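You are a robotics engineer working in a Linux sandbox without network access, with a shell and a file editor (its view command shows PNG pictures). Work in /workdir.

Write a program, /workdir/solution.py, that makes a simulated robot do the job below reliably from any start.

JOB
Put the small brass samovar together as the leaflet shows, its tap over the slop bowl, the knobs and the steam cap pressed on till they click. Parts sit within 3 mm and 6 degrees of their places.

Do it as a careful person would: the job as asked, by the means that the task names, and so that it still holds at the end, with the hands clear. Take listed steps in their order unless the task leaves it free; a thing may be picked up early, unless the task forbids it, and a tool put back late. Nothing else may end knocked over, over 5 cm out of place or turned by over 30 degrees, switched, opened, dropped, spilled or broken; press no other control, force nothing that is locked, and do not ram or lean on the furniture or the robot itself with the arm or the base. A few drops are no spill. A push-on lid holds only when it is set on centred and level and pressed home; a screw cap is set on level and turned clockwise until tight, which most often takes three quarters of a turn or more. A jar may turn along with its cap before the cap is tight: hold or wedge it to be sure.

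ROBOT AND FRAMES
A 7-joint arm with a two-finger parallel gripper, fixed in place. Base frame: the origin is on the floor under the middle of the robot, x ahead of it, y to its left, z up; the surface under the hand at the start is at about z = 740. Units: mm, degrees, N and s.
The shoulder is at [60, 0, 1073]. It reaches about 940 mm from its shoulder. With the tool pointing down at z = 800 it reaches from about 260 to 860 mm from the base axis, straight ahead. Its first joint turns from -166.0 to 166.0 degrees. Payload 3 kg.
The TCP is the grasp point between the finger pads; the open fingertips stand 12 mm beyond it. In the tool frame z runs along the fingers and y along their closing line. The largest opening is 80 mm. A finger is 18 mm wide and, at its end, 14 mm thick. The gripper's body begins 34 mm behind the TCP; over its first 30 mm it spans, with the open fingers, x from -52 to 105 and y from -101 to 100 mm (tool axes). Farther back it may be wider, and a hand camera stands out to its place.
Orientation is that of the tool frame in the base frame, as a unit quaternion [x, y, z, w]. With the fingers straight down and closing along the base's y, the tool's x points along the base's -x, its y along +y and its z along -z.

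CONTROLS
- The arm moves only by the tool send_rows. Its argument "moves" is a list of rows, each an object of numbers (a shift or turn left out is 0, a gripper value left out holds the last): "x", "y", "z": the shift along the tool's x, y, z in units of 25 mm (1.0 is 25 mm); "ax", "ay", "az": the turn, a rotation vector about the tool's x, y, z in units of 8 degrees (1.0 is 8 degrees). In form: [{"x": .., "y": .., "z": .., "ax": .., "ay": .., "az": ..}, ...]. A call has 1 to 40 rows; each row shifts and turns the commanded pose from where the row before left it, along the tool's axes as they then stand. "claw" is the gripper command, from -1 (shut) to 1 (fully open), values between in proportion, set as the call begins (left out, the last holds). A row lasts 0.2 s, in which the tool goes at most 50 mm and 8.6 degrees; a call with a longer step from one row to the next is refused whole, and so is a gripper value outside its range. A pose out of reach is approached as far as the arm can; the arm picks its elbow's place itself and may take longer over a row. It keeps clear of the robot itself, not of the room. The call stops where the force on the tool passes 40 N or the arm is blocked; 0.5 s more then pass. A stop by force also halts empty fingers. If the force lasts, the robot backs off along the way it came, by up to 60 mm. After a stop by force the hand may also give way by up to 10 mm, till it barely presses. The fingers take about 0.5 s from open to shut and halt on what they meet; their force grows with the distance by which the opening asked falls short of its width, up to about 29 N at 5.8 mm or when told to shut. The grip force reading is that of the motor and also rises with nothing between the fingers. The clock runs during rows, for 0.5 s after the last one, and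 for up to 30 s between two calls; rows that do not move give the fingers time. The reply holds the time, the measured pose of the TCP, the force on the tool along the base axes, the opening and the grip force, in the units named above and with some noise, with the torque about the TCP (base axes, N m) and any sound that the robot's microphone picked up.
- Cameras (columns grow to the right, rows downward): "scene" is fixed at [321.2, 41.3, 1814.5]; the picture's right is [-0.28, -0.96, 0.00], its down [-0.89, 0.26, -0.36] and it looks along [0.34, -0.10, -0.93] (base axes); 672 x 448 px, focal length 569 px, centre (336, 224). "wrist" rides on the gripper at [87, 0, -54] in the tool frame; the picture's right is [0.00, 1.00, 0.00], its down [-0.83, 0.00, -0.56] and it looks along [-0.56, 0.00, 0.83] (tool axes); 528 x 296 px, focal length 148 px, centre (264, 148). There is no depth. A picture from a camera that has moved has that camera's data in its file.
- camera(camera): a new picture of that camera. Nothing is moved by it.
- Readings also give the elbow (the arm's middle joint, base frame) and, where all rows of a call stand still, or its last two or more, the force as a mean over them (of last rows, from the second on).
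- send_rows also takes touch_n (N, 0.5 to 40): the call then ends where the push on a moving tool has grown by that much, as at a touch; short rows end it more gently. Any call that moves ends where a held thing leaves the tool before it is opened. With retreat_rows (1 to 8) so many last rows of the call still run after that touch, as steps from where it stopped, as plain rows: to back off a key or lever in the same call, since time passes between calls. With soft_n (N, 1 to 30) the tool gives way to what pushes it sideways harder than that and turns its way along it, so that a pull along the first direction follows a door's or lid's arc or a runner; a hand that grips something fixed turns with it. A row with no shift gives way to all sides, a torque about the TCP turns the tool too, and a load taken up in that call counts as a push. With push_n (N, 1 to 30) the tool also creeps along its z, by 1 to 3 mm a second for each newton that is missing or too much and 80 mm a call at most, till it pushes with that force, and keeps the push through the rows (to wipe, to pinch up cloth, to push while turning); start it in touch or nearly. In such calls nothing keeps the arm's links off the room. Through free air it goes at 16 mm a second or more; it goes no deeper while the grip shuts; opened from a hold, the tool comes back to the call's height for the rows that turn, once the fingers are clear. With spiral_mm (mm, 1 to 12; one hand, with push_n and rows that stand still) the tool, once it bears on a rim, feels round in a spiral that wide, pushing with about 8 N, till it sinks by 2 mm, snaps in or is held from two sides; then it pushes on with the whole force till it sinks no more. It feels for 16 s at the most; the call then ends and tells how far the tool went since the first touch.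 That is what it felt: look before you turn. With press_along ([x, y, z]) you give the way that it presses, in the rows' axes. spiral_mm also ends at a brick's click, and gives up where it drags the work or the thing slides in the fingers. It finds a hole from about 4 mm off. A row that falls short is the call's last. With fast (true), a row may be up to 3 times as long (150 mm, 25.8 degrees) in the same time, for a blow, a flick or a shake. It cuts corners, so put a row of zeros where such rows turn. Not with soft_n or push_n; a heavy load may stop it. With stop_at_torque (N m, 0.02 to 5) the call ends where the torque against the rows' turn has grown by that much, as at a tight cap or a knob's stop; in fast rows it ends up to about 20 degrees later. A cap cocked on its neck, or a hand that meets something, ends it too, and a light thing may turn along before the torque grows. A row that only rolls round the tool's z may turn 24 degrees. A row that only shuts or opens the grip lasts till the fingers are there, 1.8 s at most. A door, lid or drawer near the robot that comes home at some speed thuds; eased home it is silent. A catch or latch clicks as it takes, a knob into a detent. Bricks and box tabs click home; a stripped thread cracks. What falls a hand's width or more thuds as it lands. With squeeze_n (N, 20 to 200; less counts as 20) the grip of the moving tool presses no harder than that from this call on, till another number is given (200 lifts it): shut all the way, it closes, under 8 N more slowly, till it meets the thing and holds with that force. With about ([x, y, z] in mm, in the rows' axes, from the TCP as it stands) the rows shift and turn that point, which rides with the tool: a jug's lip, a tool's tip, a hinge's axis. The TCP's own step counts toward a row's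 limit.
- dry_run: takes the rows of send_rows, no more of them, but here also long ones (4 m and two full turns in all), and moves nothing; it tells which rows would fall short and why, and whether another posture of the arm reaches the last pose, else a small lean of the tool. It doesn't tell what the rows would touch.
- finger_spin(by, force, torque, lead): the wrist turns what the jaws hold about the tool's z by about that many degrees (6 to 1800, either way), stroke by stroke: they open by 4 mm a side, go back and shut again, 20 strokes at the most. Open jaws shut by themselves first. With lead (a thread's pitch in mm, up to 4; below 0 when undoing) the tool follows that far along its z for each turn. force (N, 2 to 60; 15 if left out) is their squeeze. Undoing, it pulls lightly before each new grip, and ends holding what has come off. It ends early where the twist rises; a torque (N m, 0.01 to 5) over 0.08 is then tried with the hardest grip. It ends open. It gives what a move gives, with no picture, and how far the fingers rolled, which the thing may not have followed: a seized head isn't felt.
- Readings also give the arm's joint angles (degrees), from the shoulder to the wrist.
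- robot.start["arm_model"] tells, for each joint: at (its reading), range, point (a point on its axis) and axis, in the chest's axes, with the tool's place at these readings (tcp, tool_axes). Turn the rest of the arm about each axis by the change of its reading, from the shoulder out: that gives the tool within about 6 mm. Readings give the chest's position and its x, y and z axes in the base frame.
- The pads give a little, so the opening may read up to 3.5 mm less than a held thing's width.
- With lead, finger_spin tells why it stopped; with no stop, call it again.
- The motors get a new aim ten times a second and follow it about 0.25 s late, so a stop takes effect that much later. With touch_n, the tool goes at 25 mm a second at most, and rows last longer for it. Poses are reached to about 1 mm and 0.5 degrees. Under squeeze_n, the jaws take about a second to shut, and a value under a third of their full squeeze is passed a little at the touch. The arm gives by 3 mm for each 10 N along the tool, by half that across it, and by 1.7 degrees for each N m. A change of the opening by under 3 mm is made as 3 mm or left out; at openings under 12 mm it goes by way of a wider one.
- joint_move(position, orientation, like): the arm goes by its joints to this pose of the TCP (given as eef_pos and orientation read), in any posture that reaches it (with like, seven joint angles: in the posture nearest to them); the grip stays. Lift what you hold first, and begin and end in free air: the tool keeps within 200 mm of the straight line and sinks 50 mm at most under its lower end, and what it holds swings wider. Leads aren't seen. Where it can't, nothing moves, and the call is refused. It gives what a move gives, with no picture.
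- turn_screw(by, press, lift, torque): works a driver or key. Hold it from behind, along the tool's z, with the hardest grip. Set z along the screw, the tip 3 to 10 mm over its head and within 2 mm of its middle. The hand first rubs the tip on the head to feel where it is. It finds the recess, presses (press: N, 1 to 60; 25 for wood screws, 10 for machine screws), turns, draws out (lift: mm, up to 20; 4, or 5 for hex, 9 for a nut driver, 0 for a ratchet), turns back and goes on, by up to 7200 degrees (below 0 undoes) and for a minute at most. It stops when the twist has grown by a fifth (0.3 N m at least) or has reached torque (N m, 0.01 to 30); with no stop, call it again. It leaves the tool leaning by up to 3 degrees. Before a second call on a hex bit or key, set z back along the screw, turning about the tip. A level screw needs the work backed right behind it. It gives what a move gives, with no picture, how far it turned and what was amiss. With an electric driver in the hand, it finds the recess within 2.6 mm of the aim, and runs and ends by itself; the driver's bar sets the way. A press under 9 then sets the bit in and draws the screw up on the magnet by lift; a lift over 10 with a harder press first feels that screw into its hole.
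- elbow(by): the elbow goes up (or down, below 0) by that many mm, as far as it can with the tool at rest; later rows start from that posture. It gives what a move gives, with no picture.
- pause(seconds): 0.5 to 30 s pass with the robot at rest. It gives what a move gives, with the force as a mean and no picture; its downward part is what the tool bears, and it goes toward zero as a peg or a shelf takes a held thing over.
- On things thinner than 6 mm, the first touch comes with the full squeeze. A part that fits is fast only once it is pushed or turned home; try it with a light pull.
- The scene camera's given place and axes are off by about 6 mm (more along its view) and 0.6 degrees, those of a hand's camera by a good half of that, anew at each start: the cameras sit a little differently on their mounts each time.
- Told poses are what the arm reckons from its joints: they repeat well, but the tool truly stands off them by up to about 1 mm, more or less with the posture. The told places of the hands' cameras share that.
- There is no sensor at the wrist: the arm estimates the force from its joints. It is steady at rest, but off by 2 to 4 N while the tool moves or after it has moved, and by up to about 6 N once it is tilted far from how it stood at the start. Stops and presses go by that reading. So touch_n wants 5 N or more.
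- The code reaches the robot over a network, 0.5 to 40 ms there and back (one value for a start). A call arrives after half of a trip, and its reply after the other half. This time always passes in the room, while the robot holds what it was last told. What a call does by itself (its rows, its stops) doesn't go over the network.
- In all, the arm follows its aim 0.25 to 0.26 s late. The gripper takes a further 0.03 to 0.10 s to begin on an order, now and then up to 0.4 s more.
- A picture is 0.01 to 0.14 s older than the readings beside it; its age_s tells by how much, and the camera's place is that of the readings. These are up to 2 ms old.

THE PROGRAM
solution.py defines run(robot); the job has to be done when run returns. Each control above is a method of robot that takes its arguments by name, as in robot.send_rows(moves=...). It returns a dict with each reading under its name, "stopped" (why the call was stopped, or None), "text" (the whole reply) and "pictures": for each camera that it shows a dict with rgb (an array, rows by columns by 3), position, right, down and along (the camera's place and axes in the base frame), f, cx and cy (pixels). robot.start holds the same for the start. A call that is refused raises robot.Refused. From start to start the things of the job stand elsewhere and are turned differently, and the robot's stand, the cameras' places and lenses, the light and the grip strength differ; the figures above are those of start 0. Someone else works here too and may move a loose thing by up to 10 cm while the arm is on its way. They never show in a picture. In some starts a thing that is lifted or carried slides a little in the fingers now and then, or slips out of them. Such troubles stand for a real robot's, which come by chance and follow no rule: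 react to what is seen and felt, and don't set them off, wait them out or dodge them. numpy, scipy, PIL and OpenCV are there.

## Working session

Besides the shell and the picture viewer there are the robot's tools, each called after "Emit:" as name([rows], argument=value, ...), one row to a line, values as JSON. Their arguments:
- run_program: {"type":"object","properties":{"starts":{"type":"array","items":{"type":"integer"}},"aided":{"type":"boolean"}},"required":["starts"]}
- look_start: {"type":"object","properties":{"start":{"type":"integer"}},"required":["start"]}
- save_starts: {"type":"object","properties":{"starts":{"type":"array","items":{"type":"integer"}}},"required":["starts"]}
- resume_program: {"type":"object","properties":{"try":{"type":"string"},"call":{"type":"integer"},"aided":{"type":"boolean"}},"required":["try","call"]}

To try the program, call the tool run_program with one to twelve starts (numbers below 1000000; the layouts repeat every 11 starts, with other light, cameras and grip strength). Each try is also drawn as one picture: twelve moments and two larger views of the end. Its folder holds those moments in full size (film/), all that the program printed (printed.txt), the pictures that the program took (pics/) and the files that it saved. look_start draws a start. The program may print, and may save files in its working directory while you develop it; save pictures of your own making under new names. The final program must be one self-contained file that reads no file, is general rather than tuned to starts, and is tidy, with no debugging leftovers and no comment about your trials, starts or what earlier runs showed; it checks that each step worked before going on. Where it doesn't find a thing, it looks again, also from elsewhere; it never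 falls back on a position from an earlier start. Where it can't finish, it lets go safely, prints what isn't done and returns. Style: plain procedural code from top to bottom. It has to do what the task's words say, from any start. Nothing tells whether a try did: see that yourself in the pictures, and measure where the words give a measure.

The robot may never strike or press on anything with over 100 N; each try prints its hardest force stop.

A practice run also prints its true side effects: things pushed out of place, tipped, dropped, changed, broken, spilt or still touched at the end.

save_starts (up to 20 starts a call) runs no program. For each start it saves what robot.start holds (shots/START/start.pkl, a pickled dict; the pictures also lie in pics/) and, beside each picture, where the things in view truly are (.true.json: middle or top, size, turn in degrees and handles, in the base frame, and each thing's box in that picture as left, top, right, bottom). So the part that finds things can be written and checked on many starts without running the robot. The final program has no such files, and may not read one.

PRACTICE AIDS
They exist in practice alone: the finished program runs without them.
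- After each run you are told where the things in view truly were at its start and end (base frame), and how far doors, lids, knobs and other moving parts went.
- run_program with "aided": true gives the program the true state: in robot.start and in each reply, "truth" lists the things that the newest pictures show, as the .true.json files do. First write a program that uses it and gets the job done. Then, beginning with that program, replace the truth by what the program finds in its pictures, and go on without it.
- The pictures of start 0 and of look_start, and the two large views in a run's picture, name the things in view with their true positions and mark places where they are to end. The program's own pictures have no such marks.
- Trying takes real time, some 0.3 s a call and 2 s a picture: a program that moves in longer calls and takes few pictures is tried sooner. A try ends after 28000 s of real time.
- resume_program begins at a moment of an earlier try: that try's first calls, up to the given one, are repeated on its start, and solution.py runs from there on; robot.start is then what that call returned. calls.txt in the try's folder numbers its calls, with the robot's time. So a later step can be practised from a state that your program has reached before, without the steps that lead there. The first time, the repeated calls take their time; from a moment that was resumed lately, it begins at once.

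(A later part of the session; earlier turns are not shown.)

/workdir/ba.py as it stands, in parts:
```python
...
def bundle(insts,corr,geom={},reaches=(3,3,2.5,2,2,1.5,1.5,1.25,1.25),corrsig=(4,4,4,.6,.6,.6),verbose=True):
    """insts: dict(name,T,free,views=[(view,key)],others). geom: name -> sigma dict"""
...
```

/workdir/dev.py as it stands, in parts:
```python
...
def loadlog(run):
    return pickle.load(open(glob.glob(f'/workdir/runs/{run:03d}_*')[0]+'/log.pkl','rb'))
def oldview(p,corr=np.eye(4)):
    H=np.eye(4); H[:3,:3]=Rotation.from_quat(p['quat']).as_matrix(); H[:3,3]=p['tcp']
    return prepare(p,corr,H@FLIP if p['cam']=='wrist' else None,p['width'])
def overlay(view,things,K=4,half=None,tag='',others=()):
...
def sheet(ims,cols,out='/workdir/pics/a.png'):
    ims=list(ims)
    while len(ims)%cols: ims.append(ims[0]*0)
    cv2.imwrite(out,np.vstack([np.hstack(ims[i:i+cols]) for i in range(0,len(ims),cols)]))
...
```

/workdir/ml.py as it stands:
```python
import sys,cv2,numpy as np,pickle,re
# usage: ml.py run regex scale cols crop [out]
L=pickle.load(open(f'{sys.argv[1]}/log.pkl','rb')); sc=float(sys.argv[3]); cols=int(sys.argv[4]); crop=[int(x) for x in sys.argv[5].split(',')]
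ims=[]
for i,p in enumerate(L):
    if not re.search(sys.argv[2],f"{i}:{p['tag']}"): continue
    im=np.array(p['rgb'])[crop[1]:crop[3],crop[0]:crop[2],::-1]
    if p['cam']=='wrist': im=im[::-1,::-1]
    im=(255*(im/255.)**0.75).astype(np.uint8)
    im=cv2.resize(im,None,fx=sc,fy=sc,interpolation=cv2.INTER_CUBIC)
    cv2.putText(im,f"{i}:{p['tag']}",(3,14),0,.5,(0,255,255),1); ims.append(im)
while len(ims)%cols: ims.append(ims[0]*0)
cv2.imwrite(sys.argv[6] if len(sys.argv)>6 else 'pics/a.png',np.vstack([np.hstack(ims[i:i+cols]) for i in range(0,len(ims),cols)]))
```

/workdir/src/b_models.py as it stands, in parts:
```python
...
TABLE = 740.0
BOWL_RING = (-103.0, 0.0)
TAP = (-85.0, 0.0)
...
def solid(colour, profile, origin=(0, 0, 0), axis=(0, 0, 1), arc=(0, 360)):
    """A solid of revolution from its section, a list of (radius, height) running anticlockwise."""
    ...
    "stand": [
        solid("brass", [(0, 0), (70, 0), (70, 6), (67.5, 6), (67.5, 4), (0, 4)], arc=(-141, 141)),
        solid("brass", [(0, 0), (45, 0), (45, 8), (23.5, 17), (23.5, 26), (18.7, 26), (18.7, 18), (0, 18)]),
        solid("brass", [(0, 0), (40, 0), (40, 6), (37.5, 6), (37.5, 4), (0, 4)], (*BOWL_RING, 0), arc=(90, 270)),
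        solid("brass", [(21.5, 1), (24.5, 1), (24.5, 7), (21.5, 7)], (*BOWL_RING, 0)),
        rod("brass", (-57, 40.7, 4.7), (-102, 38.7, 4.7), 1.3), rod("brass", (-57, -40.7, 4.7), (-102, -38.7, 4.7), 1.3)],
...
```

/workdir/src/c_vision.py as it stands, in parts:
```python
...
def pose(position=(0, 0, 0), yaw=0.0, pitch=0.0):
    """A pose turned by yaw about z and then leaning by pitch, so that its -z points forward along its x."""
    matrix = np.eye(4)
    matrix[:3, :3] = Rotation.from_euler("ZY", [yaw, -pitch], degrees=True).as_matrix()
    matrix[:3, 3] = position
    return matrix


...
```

View /workdir/start0/pics/000_scene.png

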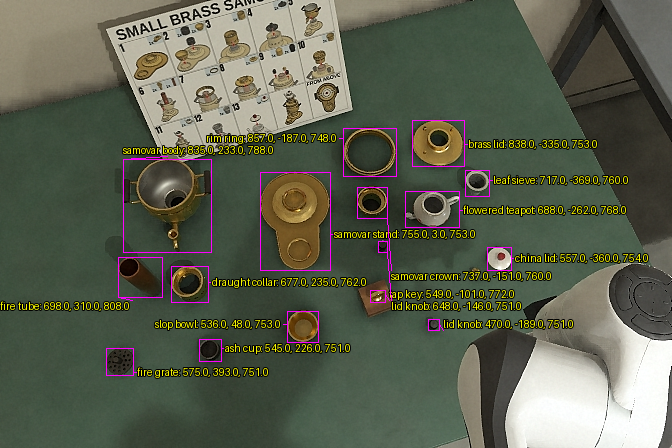

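```bash
cd /workdir && cat solution.py && ls start0/pics shots/0 shots/0/pics runs/007_start4 runs/003_start0/pics | head -120; cat shots/0/pics/*scene*.true.json | head -c 5000
```

```text
import numpy as np, cv2, pickle, time
from scipy.spatial.transform import Rotation as Rot
DOWN = Rot.from_quat([0,1,0,0])
S = {}
def ori(yaw=0, pitch=0):
    return Rot.from_euler('z', yaw, degrees=True)*Rot.from_euler('y', -pitch, degrees=True)*DOWN
def note(r,sync=True):
    S['r']=r; S['m']=np.array(r['eef_pos'],float); S['mR']=Rot.from_quat(r['orientation'])
    if sync: S['p']=S['m']; S['R']=S['mR']
    return r
def rows_to(p0,R0,p1,R1,step=45,turn=8):
    rv=(R0.inv()*R1).as_rotvec(degrees=True)
    n=int(max(1,np.ceil(np.linalg.norm(p1-p0)/step),np.ceil(np.linalg.norm(rv)/turn)))
    out=[];R=R0
    for i in range(n):
        d=R.inv().apply((p1-p0)/n)/25; a=rv/n/8
        out.append(dict(x=d[0],y=d[1],z=d[2],ax=a[0],ay=a[1],az=a[2]))
        R=R*Rot.from_rotvec(rv/n,degrees=True)
    return [{k:float(v) for k,v in r.items()} for r in out]
def go(robot,p,R=None,step=45,**kw):
    R=S['R'] if R is None else R; p=np.array(p,float)
    rows=rows_to(S['p'],S['R'],p,R,step)
    for i in range(0,len(rows),40):
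        r=note(robot.send_rows(moves=rows[i:i+40],**kw))
    if not r['stopped'] and np.linalg.norm(S['m']-p)<3: S['p']=p; S['R']=R
    print('go',np.round(p,1),'->',r['eef_pos'],'ang',round((R.inv()*S['mR']).magnitude()*57.3,2),r['stopped'],'F',r['force'],'w',r['grip_width'],r['finger_force'],'t',r['time'],'q',[round(x) for x in r['joint angles']])
    return r
def claw(robot,w,**kw):
    r=note(robot.send_rows(moves=[{'x':0}]*2,claw=max(-1,min(1,w/40-1)),**kw),False)
    print('claw',w,'->',r['grip_width'],r['finger_force'],r['eef_pos'],r['force'],r['stopped']); return r
def jm(robot,p,R,like=None):
    kw={} if like is None else {'like':like}
    r=note(robot.joint_move(position=[float(x) for x in p],orientation=[float(x) for x in R.as_quat()],**kw))
    print('jm',np.round(p,1),'->',r['eef_pos'],r['stopped'],r['grip_width'],[l for l in r['text'].split('\n') if 'joint angles' in l]); return r
LOG=[]
def pic(robot,cam,tag):
    r=robot.camera(camera=cam); p=dict(r['pictures'][cam]); p.update(tag=tag,cam=cam,tcp=S['m'],quat=S['mR'].as_quat(),truth=r.get('truth'),width=S['r']['grip_width'])
    LOG.append(p); pickle.dump(LOG,open('log.pkl','wb')); return p
CAM=np.array([87,0,-54.]); LOOK=np.array([-0.5628,0,0.8267])
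def truth(r,name):
    t=r['truth']; t=t['things'] if isinstance(t,dict) else t
    return [x for x in t if x['name']==name]
def u(a): a=np.radians(a); return np.array([np.cos(a),np.sin(a),0])
def aim(robot,t,h,yaw,pitch=0,back=0,**kw):
    R=ori(yaw,pitch); go(robot,np.array([t[0],t[1],h])-back*u(yaw),R,**kw)
def run(robot):
    note(robot.start)
    st=np.array([749.5,12,740]); b=np.array([780.5,225.4,740])
    go(robot,[600,0,1000],ori())
    for yaw,h,back,pitch in [(0,830,30,0),(0,830,-40,0),(0,900,0,0),(0,900,-70,-20),(60,880,0,0),(120,880,-30,0),(0,900,60,0),(-60,880,0,0),(-120,880,-30,0),(-180,880,0,0),(-90,850,0,0),(0,830,20,25)]:
        aim(robot,st,h,yaw,pitch,back); pic(robot,'wrist','stand')
    go(robot,[700,100,950],ori())
    for yaw,h,back,pitch in [(5,900,0,0),(5,880,70,0),(5,860,90,30),(5,940,-30,-15),(-50,900,0,0),(-85,880,0,0),(-85,880,-50,0),(60,940,0,0)]:
        aim(robot,b,h,yaw,pitch,back); pic(robot,'wrist','body')
    aim(robot,b,900,5,claw=0.5); aim(robot,b,850,5); pic(robot,'wrist','body pre')
    aim(robot,b,831,5,step=5,touch_n=8); claw(robot,80); claw(robot,80); pic(robot,'wrist','body grip')
    aim(robot,b,851,5,step=4); pic(robot,'wrist','body held'); print(robot.pause(seconds=1)['text'])
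    aim(robot,b,920,5,step=15); pic(robot,'wrist','body held'); pic(robot,'scene','body held')
    go(robot,[600,100,1000],ori(),step=30); pic(robot,'wrist','body held')
    go(robot,[450,-300,1200],ori(-20),step=30);pic(robot,'scene','body side');go(robot,[420,-400,1290],ori(-20),step=30); pic(robot,'scene','body side')
    go(robot,[420,-400,1290],Rot.from_rotvec(-25*u(-24),degrees=True)*ori(-20),step=30); pic(robot,'scene','body side')
    go(robot,[420,-400,1290],Rot.from_rotvec(-45*u(-24),degrees=True)*ori(-20),step=30); pic(robot,'scene','body side')
    go(robot,[450,-300,1200],ori(-20),step=30); go(robot,[600,100,1000],ori(),step=30)
    aim(robot,b,920,5,step=30); pic(robot,'wrist','body held'); aim(robot,b,828,5,step=5,touch_n=8); claw(robot,55); aim(robot,b,920,5)
    r=np.array([840,-166,740.])
    go(robot,[700,-100,900],ori(-12),claw=0.4); aim(robot,r,820,-12,0,20); pic(robot,'wrist','ring'); aim(robot,r,780,-12); pic(robot,'wrist','ring pre')
    aim(robot,r,752,-12,step=5,touch_n=8); claw(robot,80);claw(robot,80); pic(robot,'wrist','ring grip')
    aim(robot,r,800,-12,step=10); pic(robot,'wrist','ring held')
    go(robot,[600,-100,1000],ori(),step=30); pic(robot,'wrist','ring held')
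    aim(robot,r,800,-12,step=30); aim(robot,r,750,-12,step=5,touch_n=8); claw(robot,50); aim(robot,r,830,-12,0,30)
    l=np.array([834,-345,740.])
    go(robot,[700,-280,900],ori(-24))
    for yaw,h,back,pitch in [(-24,830,30,15),(-24,800,20,20),(-70,860,60,0)]:
        aim(robot,l,h,yaw,pitch,back); pic(robot,'wrist','lid')
    go(robot,[700,-280,900],ori(-110)); go(robot,[750,-300,900],ori(-204,-10)); 
    for yaw,h,back,pitch in [(-204,860,-30,-20),(-204,820,-10,-25),(-204,790,0,-25)]:
        aim(robot,l,h,yaw,pitch,back); pic(robot,'wrist','lid')
    go(robot,[750,-300,900],ori(-204,-10)); go(robot,[600,-100,1000],ori(-100)); go(robot,[600,100,1000],ori(0))
    t=np.array([844,363,740.])
    go(robot,[700,280,1000],ori(25,25)); aim(robot,t,920,25,25); pic(robot,'wrist','tube')
    go(robot,[700,280,1000],ori(25,0))
    w=np.array([534,45,740.])
    aim(robot,w,900,0);aim(robot,w,790,0); pic(robot,'wrist','bowl'); aim(robot,w,830,0,-15,-40); pic(robot,'wrist','bowl'); pic(robot,'scene','end')
runs/003_start0/pics:
000_scene.json
000_scene.png
000_wrist.json
000_wrist.png
004_wrist.json
004_wrist.png
006_wrist.json
006_wrist.png
008_wrist.json
008_wrist.png
010_wrist.json
010_wrist.png
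012_wrist.json
012_wrist.png
014_wrist.json
014_wrist.png
020_wrist.json
020_wrist.png
025_wrist.json
025_wrist.png
030_wrist.json
030_wrist.png
034_wrist.json
034_wrist.png
039_wrist.json
039_wrist.png
044_wrist.json
044_wrist.png
048_wrist.json
048_wrist.png
054_wrist.json
054_wrist.png
058_wrist.json
058_wrist.png
063_wrist.json
063_wrist.png
068_wrist.json
068_wrist.png
072_wrist.json
072_wrist.png
077_wrist.json
077_wrist.png
082_wrist.json
082_wrist.png
086_wrist.json
086_wrist.png

runs/007_start4:
calls.txt
film
film.png
log.pkl
pics
printed.txt
solution.py

shots/0:
pics
start.pkl

shots/0/pics:
000_scene.json
000_scene.png
000_scene.true.json
000_wrist.json
000_wrist.png
000_wrist.true.json

start0/pics:
000_scene.json
000_scene.png
000_wrist.json
000_wrist.png
{"time_s": 0.0, "things": [{"name": "samovar stand", "centre": [755.0, 3.0, 753.0], "size": [140.0, 213.0, 26.0], "yaw": -100.0, "tilt": 0, "foot_top_z": [740.0, 766.0], "box": [260, 172, 330, 270]}, {"name": "slop bowl", "centre": [536.0, 48.0, 753.0], "size": [58.0, 56.0, 27.0], "yaw": -57.0, "tilt": 0, "foot_top_z": [740.0, 767.0], "box": [287, 311, 318, 342]}, {"name": "ash cup", "centre": [545.0, 226.0, 751.0], "size": [36.0, 36.0, 22.0], "yaw": -72.0, "tilt": 0, "foot_top_z": [740.0, 762.0], "box": [199, 339, 221, 361]}, {"name": "draught collar", "centre": [677.0, 235.0, 762.0], "size": [59.0, 59.0, 44.0], "yaw": -79.0, "tilt": 0, "foot_top_z": [740.0, 784.0], "box": [171, 266, 208, 302]}, {"name": "fire grate", "centre": [575.0, 393.0, 751.0], "size": [49.0, 49.0, 23.0], "yaw": -100.0, "tilt": 0, "foot_top_z": [740.0, 763.0], "box": [106, 348, 133, 375]}, {"name": "samovar body", "centre": [835.0, 233.0, 788.0], "size": [169.0, 166.0, 96.0], "yaw": -100.0, "tilt": 0, "foot_top_z": [740.0, 836.0],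 "box": [123, 159, 211, 252]}, {"name": "fire tube", "centre": [698.0, 310.0, 808.0], "size": [38.0, 38.0, 137.0], "yaw": -92.0, "tilt": 0, "foot_top_z": [740.0, 877.0], "box": [118, 257, 162, 297]}, {"name": "tap key", "centre": [549.0, -101.0, 772.0], "size": [28.0, 18.0, 52.0], "yaw": -86.0, "tilt": 0, "foot_top_z": [746.0, 798.0], "box": [370, 290, 385, 302]}, {"name": "rim ring", "centre": [857.0, -187.0, 748.0], "size": [111.0, 111.0, 17.0], "yaw": -91.0, "tilt": 0, "foot_top_z": [740.0, 757.0], "box": [343, 128, 396, 176]}, {"name": "brass lid", "centre": [838.0, -335.0, 753.0], "size": [110.0, 110.0, 26.0], "yaw": -65.0, "tilt": 0, "foot_top_z": [740.0, 766.0], "box": [412, 120, 464, 166]}, {"name": "samovar crown", "centre": [737.0, -151.0, 760.0], "size": [60.0, 60.0, 40.0], "yaw": -89.0, "tilt": 0, "foot_top_z": [740.0, 780.0], "box": [357, 187, 387, 218]}, {"name": "flowered teapot", "centre": [688.0, -262.0, 768.0], "size": [122.0, 72.0, 56.0], "yaw": -85.0, "tilt": 0, "foot_top_z": [740.0, 796.0], "box": [405, 191, 459, 227]}, {"name": "leaf sieve", "centre": [717.0, -369.0, 760.0], "size": [46.0, 46.0, 40.0], "yaw": -85.0, "tilt": 0, "foot_top_z": [740.0, 780.0], "box": [465, 170, 489, 196]}, {"name": "china lid", "centre": [557.0, -360.0, 754.0], "size": [46.0, 46.0, 28.0], "yaw": -92.0, "tilt": 0, "foot_top_z": [740.0, 768.0], "box": [487, 247, 511, 270]}, {"name": "lid knob", "centre": [648.0, -146.0, 751.0], "size": [19.0, 19.0, 22.0], "yaw": -59.0, "tilt": 0, "foot_top_z": [740.0, 762.0], "box": [378, 241, 387, 252]}, {"name": "lid knob", "centre": [470.0, -189.0, 751.0], "size": [19.0, 19.0, 22.0], "yaw": -96.0, "tilt": 0, "foot_top_z": [740.0, 762.0], "box": [428, 319, 439, 330]}]}
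```

```bash
cd /workdir && python3 ml.py runs/007_start4 '^(12|13|14|15|16|17|18|19|20|21|22|23):' 1.25 3 64,0,464,296 && ls pics
```

```text
a.png
b.png
c.png
leaf9.png
sheet0.png
sheet1.png
sheet2.png
```

View /workdir/pics/a.png

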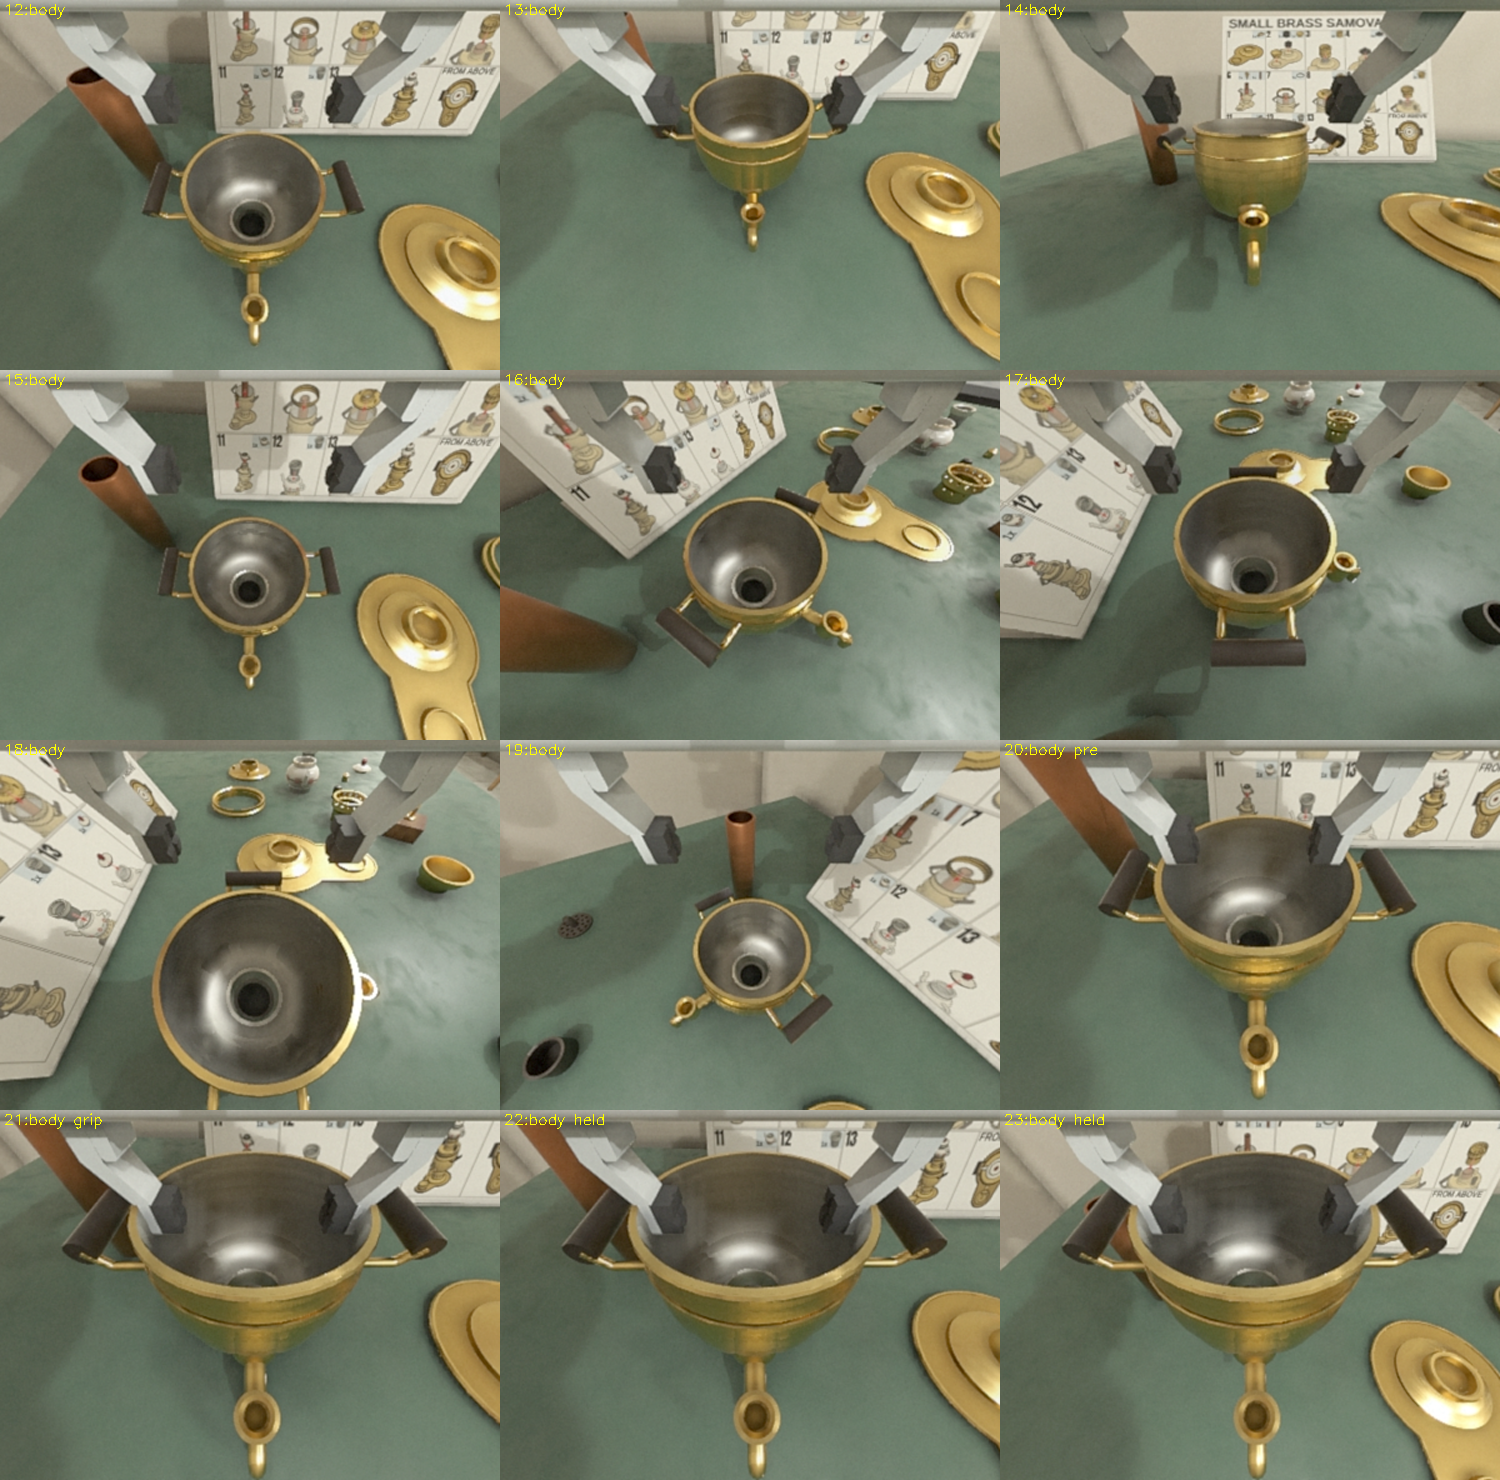

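```bash
cd /workdir && cat > t3.py <<'E'
from ba import *
L=loadlog(7)
for i,p in enumerate(L): print(i,p['tag'],p['cam'],p['tcp'],p['width'])
L=loadlog(6)
for i,p in enumerate(L): print(i,p['tag'],p['cam'],p['tcp'],p['width'])
E
python3 t3.py; python3 -c "
import json
for t in json.load(open('/workdir/shots/4/pics/000_scene.true.json'))['things']: print(t)"
```

```text
0 stand wrist [719.4  12.2 830.6] 80.1
1 stand wrist [789.7  12.2 830.4] 80.1
2 stand wrist [749.   12.1 899.7] 80.1
3 stand wrist [802.9  11.9 900.2] 80.1
4 stand wrist [749.8  12.4 880.7] 80.1
5 stand wrist [734.7  38.9 880. ] 80.1
6 stand wrist [689.6  13.3 899.5] 80.1
7 stand wrist [749.8  13.3 879.7] 80.1
8 stand wrist [734.7 -13.2 880. ] 80.1
9 stand wrist [742.6   1.2 879.2] 80.1
10 stand wrist [750.   11.8 849.7] 80.1
11 stand wrist [729.8  11.7 830.2] 80.1
12 body wrist [782.1 225.8 901.2] 80.1
13 body wrist [712.1 219.2 880.8] 80.1
14 body wrist [692.5 217.5 861.4] 80.1
15 body wrist [795.3 224.7 930.2] 80.1
16 body wrist [780.3 227.  899.8] 80.1
17 body wrist [780.3 227.3 879.5] 80.1
18 body wrist [784.6 177.8 879.5] 80.1
19 body wrist [780.  227.  940.7] 80.1
20 body pre wrist [780.7 227.4 851.2] 60.0
21 body grip wrist [780.5 227.4 831.1] 73.8
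22 body held wrist [780.1 227.5 849.9] 73.8
23 body held wrist [780.5 226.6 918.3] 73.8
24 body held scene [780.5 226.6 918.3] 73.8
25 body held wrist [599.2 102.1 997.5] 73.8
26 body side scene [ 450.3 -299.8 1202. ] 73.8
27 body side scene [ 420.4 -398.2 1292.9] 73.8
28 body side scene [ 418.7 -401.6 1290.2] 73.8
29 body side scene [ 419.5 -401.2 1290.4] 73.8
30 body held wrist [780.6 224.6 919.6] 73.8
31 ring wrist [ 819.8 -162.3  820.7] 54.6
32 ring pre wrist [ 838.8 -166.7  780.8] 54.6
33 ring grip wrist [ 838.4 -166.9  752.6] 67.5
34 ring held wrist [ 839.2 -166.5  800.7] 67.5
35 ring held wrist [ 599.2  -99.5 1000.9] 67.5
36 lid wrist [ 807.7 -333.2  830.5] 50.4
37 lid wrist [ 815.9 -337.3  801.6] 50.4
38 lid wrist [ 813.1 -287.7  860.6] 50.4
39 lid wrist [ 736.6 -295.6  900. ] 50.4
40 lid wrist [ 737.1 -294.5  900.1] 50.4
41 lid wrist [ 737.1 -294.6  900. ] 50.4
42 tube wrist [844.7 364.7 921.2] 50.4
43 bowl wrist [536.4  45.7 788.4] 50.4
44 bowl wrist [575.5  45.5 829.2] 50.4
45 end scene [575.5  45.5 829.2] 50.4
0 slop bowl pre wrist [534.3  45.5 787.1] 80.1
1 slop bowl grip wrist [534.   44.7 761.5] 0.0
2 slop bowl held wrist [533.4  45.2 899.3] 0.0
3 slop bowl side scene [ 339.7 -622.2 1419.1] 0.0
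4 slop bowl under scene [ 340.2 -622.2 1403.9] 0.0
5 ash cup pre wrist [550.9 253.7 783.8] 54.6
6 ash cup grip wrist [550.3 253.2 759. ] 33.9
7 ash cup held wrist [550.5 253.  902.1] 33.9
8 ash cup side scene [ 340.  -622.2 1418.2] 33.9
9 ash cup under scene [ 340.1 -622.  1404.1] 33.9
10 draught collar pre wrist [464.2 248.6 801.6] 78.0
11 draught collar grip wrist [464.6 248.5 777.1] 58.2
12 draught collar held wrist [464.4 248.9 900. ] 58.2
13 draught collar side scene [ 339.5 -623.8 1418.7] 58.2
14 draught collar under scene [ 339.7 -623.6 1404.7] 58.2
15 fire grate pre wrist [573.2 439.5 782.4] 29.7
16 fire grate grip wrist [573.1 440.  757.3] 11.1
17 fire grate held wrist [573.3 439.9 898.6] 11.1
18 fire grate side scene [ 342.7 -623.1 1418.8] 11.4
19 fire grate under scene [ 343.2 -622.1 1404.2] 11.4
20 fire tube pre wrist [810.2 328.2 971.2] 60.0
21 fire tube grip wrist [809.7 328.1 971.2] 0.0
22 fire tube held wrist [810.5 328.  970.4] 0.0
23 fire tube side scene [ 395.5 -498.  1360. ] 0.0
24 fire tube under scene [ 396.4 -499.6 1271.8] 0.0
25 tap key pre wrist [533.2 -86.4 813.8] 44.7
26 tap key grip wrist [533.  -86.9 788.7] 26.7
27 tap key held wrist [532.4 -87.1 898.8] 26.7
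28 tap key side scene [ 343.4 -624.3 1417.8] 26.7
29 tap key side2 scene [ 343.9 -624.4 1417.5] 26.7
30 tap key under scene [ 340.4 -622.3 1405.2] 26.7
31 samovar crown pre wrist [ 631.  -124.   800.4] 77.7
32 samovar crown grip wrist [ 630.9 -124.7  775.5] 58.2
33 samovar crown held wrist [ 630.5 -125.3  899.6] 58.2
34 samovar crown side scene [ 338.4 -622.5 1415.6] 58.2
35 samovar crown under scene [ 342.3 -623.2 1403.5] 58.2
36 flowered teapot pre wrist [ 703.6 -256.8  824.4] 70.2
37 flowered teapot grip wrist [ 704.4 -256.9  799.8] 47.1
38 flowered teapot held wrist [ 703.8 -256.8  900.3] 47.1
39 flowered teapot side scene [ 362.4 -574.9 1387.2] 47.1
40 flowered teapot side2 scene [ 362.4 -575.  1387. ] 47.1
41 flowered teapot under scene [ 362.2 -574.9 1351.7] 47.1
42 leaf sieve pre wrist [ 673.2 -430.9  801.7] 65.1
43 leaf sieve grip wrist [ 673.1 -430.9  776.7] 44.4
44 leaf sieve held wrist [ 672.9 -430.8  899.8] 44.4
45 leaf sieve side scene [ 342.2 -623.3 1419.2] 44.1
46 leaf sieve under scene [ 342.5 -623.8 1405. ] 44.1
47 china lid pre wrist [ 530.7 -386.1  793.8] 35.1
48 china lid grip wrist [ 530.8 -386.7  769.1] 13.8
49 china lid held wrist [ 530.8 -386.8  901.7] 13.8
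50 china lid side scene [ 342.1 -623.5 1419.4] 13.8
51 china lid under scene [ 341.8 -623.8 1405.5] 13.8
52 lid knob pre wrist [ 628.2 -225.   784.1] 39.6
53 lid knob grip wrist [ 627.3 -224.6  759.3] 17.4
54 lid knob held wrist [ 627.7 -224.6  899.9] 17.4
55 lid knob side scene [ 342.4 -624.8 1419.2] 17.4
56 lid knob under scene [ 341.8 -625.  1404.4] 17.4
57 cap pre wrist [ 591.4 -316.6  779.6] 40.5
58 cap grip wrist [ 591.  -317.1  754.9] 15.0
59 cap held wrist [ 591.1 -317.9  901.2] 15.0
60 cap side scene [ 342.5 -624.7 1418.3] 15.0
61 cap under scene [ 342.6 -623.7 1404.9] 15.0
62 rim ring pre wrist [ 795.9 -190.9  783.3] 29.7
63 rim ring grip wrist [ 795.9 -190.4  761.4] 4.8
64 rim ring held wrist [ 793.8 -190.8  897.1] 3.9
65 rim ring side scene [ 322.8 -535.5 1348.3] 3.9
66 rim ring under scene [ 322.5 -534.8 1334.8] 3.9
67 brass lid pre wrist [ 833.3 -344.4  792.1] 69.6
68 brass lid grip wrist [ 833.6 -345.   767.7] 48.0
69 brass lid held wrist [ 833.1 -344.7  870.4] 48.0
70 brass lid side scene [ 357.  -583.4 1377.2] 47.7
71 brass lid under scene [ 357.6 -583.4 1363. ] 47.7
72 samovar body pre wrist [747.3 186.1 854.3] 29.7
73 samovar body grip wrist [746.7 186.  828.8] 4.5
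74 samovar body held wrist [747.1 185.9 962.1] 0.0
75 samovar body side scene [ 358.9 -452.6 1299.4] 0.0
76 samovar body side2 scene [ 359.7 -452.5 1299.5] 0.0
77 samovar body under scene [ 359.7 -451.1 1243.6] 0.0
{'name': 'samovar stand', 'centre': [713.0, 12.0, 753.0], 'size': [140.0, 213.0, 26.0], 'yaw': -90.0, 'tilt': 0, 'foot_top_z': [740.0, 766.0], 'box': [323, 175, 420, 224]}
{'name': 'slop bowl', 'centre': [534.0, 45.0, 753.0], 'size': [58.0, 56.0, 27.0], 'yaw': -121.0, 'tilt': 0, 'foot_top_z': [740.0, 767.0], 'box': [272, 197, 300, 222]}
{'name': 'ash cup', 'centre': [550.0, 252.0, 751.0], 'size': [36.0, 36.0, 22.0], 'yaw': -117.0, 'tilt': 0, 'foot_top_z': [740.0, 762.0], 'box': [254, 145, 271, 162]}
{'name': 'draught collar', 'centre': [465.0, 249.0, 762.0], 'size': [59.0, 59.0, 44.0], 'yaw': -129.0, 'tilt': 0, 'foot_top_z': [740.0, 784.0], 'box': [211, 144, 241, 176]}
{'name': 'fire grate', 'centre': [574.0, 439.0, 751.0], 'size': [49.0, 49.0, 23.0], 'yaw': -67.0, 'tilt': 0, 'foot_top_z': [740.0, 763.0], 'box': [239, 106, 258, 119]}
{'name': 'samovar body', 'centre': [753.0, 223.0, 788.0], 'size': [169.0, 166.0, 96.0], 'yaw': -85.0, 'tilt': 0, 'foot_top_z': [740.0, 836.0], 'box': [316, 91, 386, 151]}
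{'name': 'fire tube', 'centre': [844.0, 363.0, 808.0], 'size': [38.0, 38.0, 137.0], 'yaw': -93.0, 'tilt': 0, 'foot_top_z': [740.0, 877.0], 'box': [349, 55, 366, 95]}
{'name': 'tap key', 'centre': [534.0, -88.0, 772.0], 'size': [28.0, 18.0, 52.0], 'yaw': -118.0, 'tilt': 0, 'foot_top_z': [746.0, 798.0], 'box': [305, 237, 315, 254]}
{'name': 'rim ring', 'centre': [840.0, -166.0, 748.0], 'size': [111.0, 111.0, 17.0], 'yaw': -87.0, 'tilt': 0, 'foot_top_z': [740.0, 757.0], 'box': [441, 216, 498, 260]}
{'name': 'brass lid', 'centre': [834.0, -345.0, 753.0], 'size': [110.0, 110.0, 26.0], 'yaw': -88.0, 'tilt': 0, 'foot_top_z': [740.0, 766.0], 'box': [492, 283, 557, 335]}
{'name': 'samovar crown', 'centre': [630.0, -126.0, 760.0], 'size': [60.0, 60.0, 40.0], 'yaw': -60.0, 'tilt': 0, 'foot_top_z': [740.0, 780.0], 'box': [349, 234, 381, 269]}
{'name': 'flowered teapot', 'centre': [705.0, -258.0, 768.0], 'size': [122.0, 72.0, 56.0], 'yaw': -87.0, 'tilt': 0, 'foot_top_z': [740.0, 796.0], 'box': [415, 256, 458, 313]}
{'name': 'leaf sieve', 'centre': [674.0, -432.0, 760.0], 'size': [46.0, 46.0, 40.0], 'yaw': -105.0, 'tilt': 0, 'foot_top_z': [740.0, 780.0], 'box': [464, 359, 496, 394]}
{'name': 'china lid', 'centre': [532.0, -388.0, 754.0], 'size': [46.0, 46.0, 28.0], 'yaw': -84.0, 'tilt': 0, 'foot_top_z': [740.0, 768.0], 'box': [367, 378, 397, 406]}
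{'name': 'lid knob', 'centre': [628.0, -224.0, 751.0], 'size': [19.0, 19.0, 22.0], 'yaw': -82.0, 'tilt': 0, 'foot_top_z': [740.0, 762.0], 'box': [383, 286, 393, 301]}
{'name': 'lid knob', 'centre': [484.0, -168.0, 751.0], 'size': [19.0, 19.0, 22.0], 'yaw': -109.0, 'tilt': 0, 'foot_top_z': [740.0, 762.0], 'box': [295, 289, 306, 303]}
```

View /workdir/pics/leaf9.png

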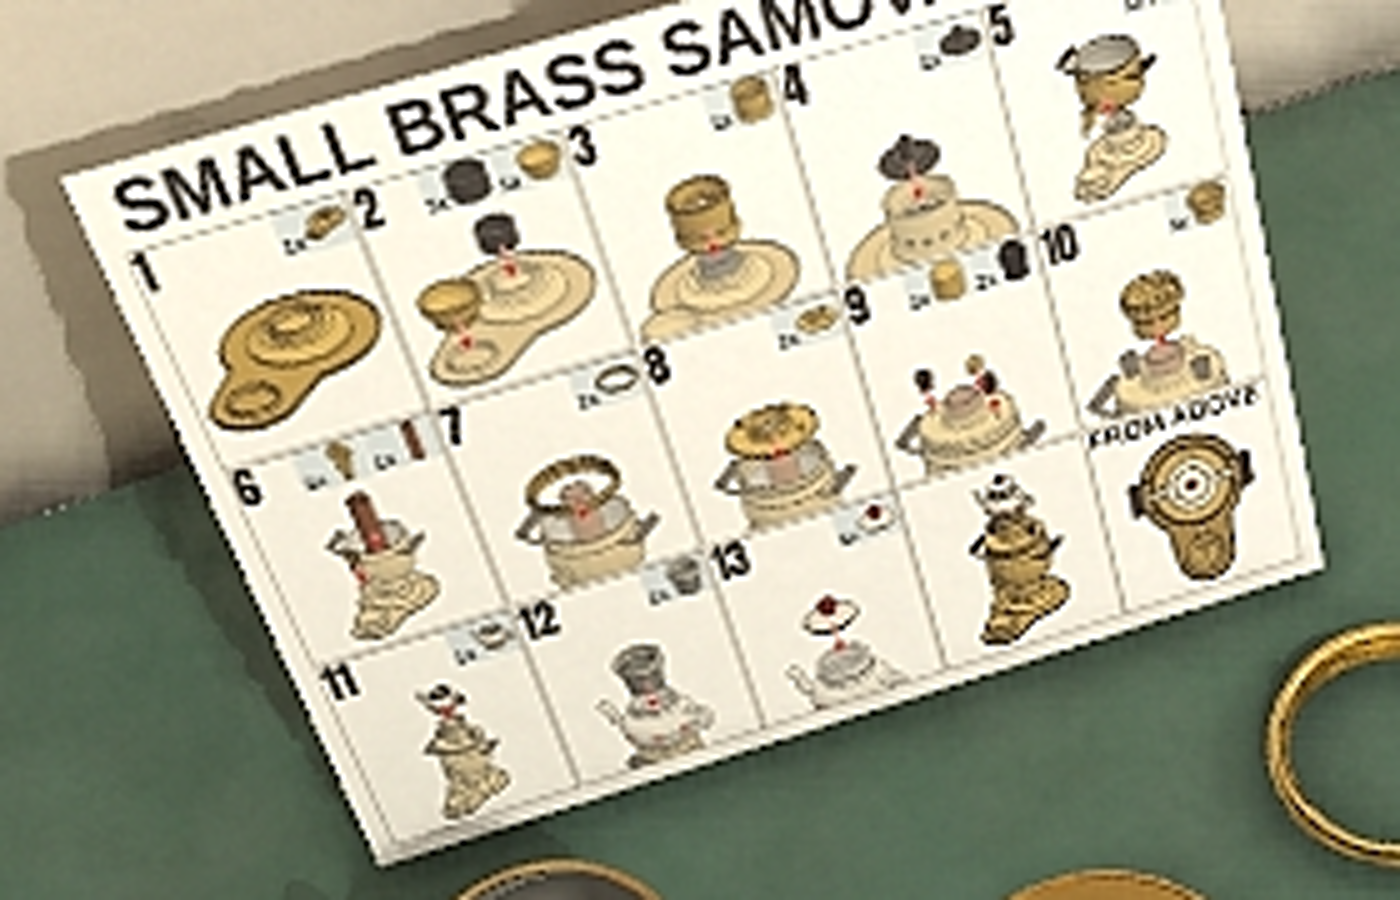

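```bash
cd /workdir && python3 - <<'E'
import re
s=open('src/b_models.py').read()
s=s.replace('''BOWL_RING = (-103.0, 0.0)''','''BOWL_RING = (-102.8, 0.0)''')
s=s.replace('''        solid("brass", [(0, 0), (70, 0), (70, 6), (67.5, 6), (67.5, 4), (0, 4)], arc=(-141, 141)),
        solid("brass", [(0, 0), (45, 0), (45, 8), (23.5, 17), (23.5, 26), (18.7, 26), (18.7, 18), (0, 18)]),
        solid("brass", [(0, 0), (40, 0), (40, 6), (37.5, 6), (37.5, 4), (0, 4)], (*BOWL_RING, 0), arc=(90, 270)),
        solid("brass", [(21.5, 1), (24.5, 1), (24.5, 7), (21.5, 7)], (*BOWL_RING, 0)),''','''        solid("brass", [(0, 0), (70, 0), (70, 6.5), (66, 4.5), (0, 4.5)], arc=(-141, 141)),
        solid("brass", [(0, 0), (45.2, 0), (45.2, 8.7), (23.8, 16.3), (23.2, 26.3), (18.8, 25.3), (18.8, 17.5), (0, 17.5)]),
        solid("brass", [(0, 0), (40, 0), (40, 6.5), (36, 4.5), (0, 4.5)], (*BOWL_RING, 0), arc=(90, 270)),
        solid("brass", [(21.1, 1), (24.1, 1), (24.1, 7.5), (21.1, 7.5)], (*BOWL_RING, 0)),''')
open('src/b_models.py','w').write(s)
E
cat > t3.py <<'E'
from ba import *
L=loadlog(7)
corr=pickle.load(open('corr.pkl','rb'))
V={i:oldview(L[i]) for i in range(len(L)) if L[i]['cam']=='wrist'}
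S=dict(name='stand',T=pose((749.2,12.5,740),0),free=[2,2,0,0,0,1],views=[(V[i],7) for i in range(12)])
B=dict(name='body',T=pose((780.5,225.4,740),5),free=[2,2,0,0,0,2],views=[(V[i],7) for i in range(12,21)])
corr=bundle([S,B],corr,reaches=(4,4,3,3,2,2))
corr=bundle([S,B],corr,{'body':{'s':1,('s',1):1,('o',1):[1,0,0],('o',2):[0,0,1],('o',3):[1,0,1],('o',4):[1,0,1],('o',5):[1,0,1],('o',6):[1,1,1],('o',7):[1,1,1],('s',6):.5,('s',7):.5}},reaches=[3]*3+[2]*6+[1.5]*6+[1.25]*2)
sheet([overlay(V[i],[('body',B['T'])],3,260,str(i)) for i in (12,13,14,16,17,20)],3)
E
time python3 t3.py
```

```text
corr 7 [ 3.43 -1.49  4.16] [ 0.43 -0.58 -0.16]
stand [749.18  12.53 740.  ] -0.02 0.0 [0.39 0.35 0.34 0.37 0.42 0.43 0.37 0.44 0.37 0.4  0.44 0.41]
body [779.43 225.41 740.  ] 5.25 0.0 [0.29 0.3  0.32 0.33 0.28 0.27 0.27 0.28 0.2 ]
corr 7 [ 2.62 -1.95  4.15] [ 0.29 -0.34  0.12]
stand [749.2   12.53 740.  ] -0.08 0.0 [0.24 0.26 0.23 0.25 0.29 0.29 0.25 0.29 0.28 0.27 0.26 0.27]
body [778.79 225.34 740.  ] 5.17 0.0 [0.35 0.28 0.28 0.37 0.37 0.35 0.29 0.33 0.23]
body 0 [0. 0. 0.] (16.0,0.0) (24.7,0.0) (24.7,9.5) (33.0,12.0) (41.9,17.1) (49.4,23.8) (54.3,34.1) (56.3,45.1) (57.3,56.0) (56.9,68.0) (56.7,79.3) (53.9,93.3) (54.8,96.6) (50.5,96.0) (50.5,80.2) (54.1,56.0) (51.0,36.0) (41.8,21.0) (23.4,13.9) (20.9,22.8) (20.8,22.8) (20.7,12.2) (15.3,12.2)
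body 1 [-83.36   0.     0.  ] (0.0,16.0) (9.0,21.1) (10.5,46.7) (7.1,47.7) (5.9,25.9) (0.0,26.0)
body 2 [-50.     0.    29.81] (0.0,0.0) (5.0,0.0) (5.0,28.0) (0.0,28.0)
body 3 [-91.64   0.    30.12] (0.0,0.0) (4.0,0.0) (4.0,10.0) (0.0,10.0)
body 4 [-101.91    0.     29.4 ] (0.0,0.0) (4.0,0.0) (4.0,6.8) (0.0,6.8)
body 5 [-104.37    0.     24.14] (0.0,0.0) (4.0,0.0) (4.0,14.5) (0.0,14.5)
body 6 [-22.86  77.37  84.85] (0.0,0.0) (5.9,0.2) (6.0,45.9) (0.0,46.0)
body 7 [-23.2  -77.21  84.73] (0.0,0.0) (5.7,0.2) (5.5,45.7) (0.0,46.0)
real	0m8.766s
user	0m13.560s
sys	0m0.434s
```

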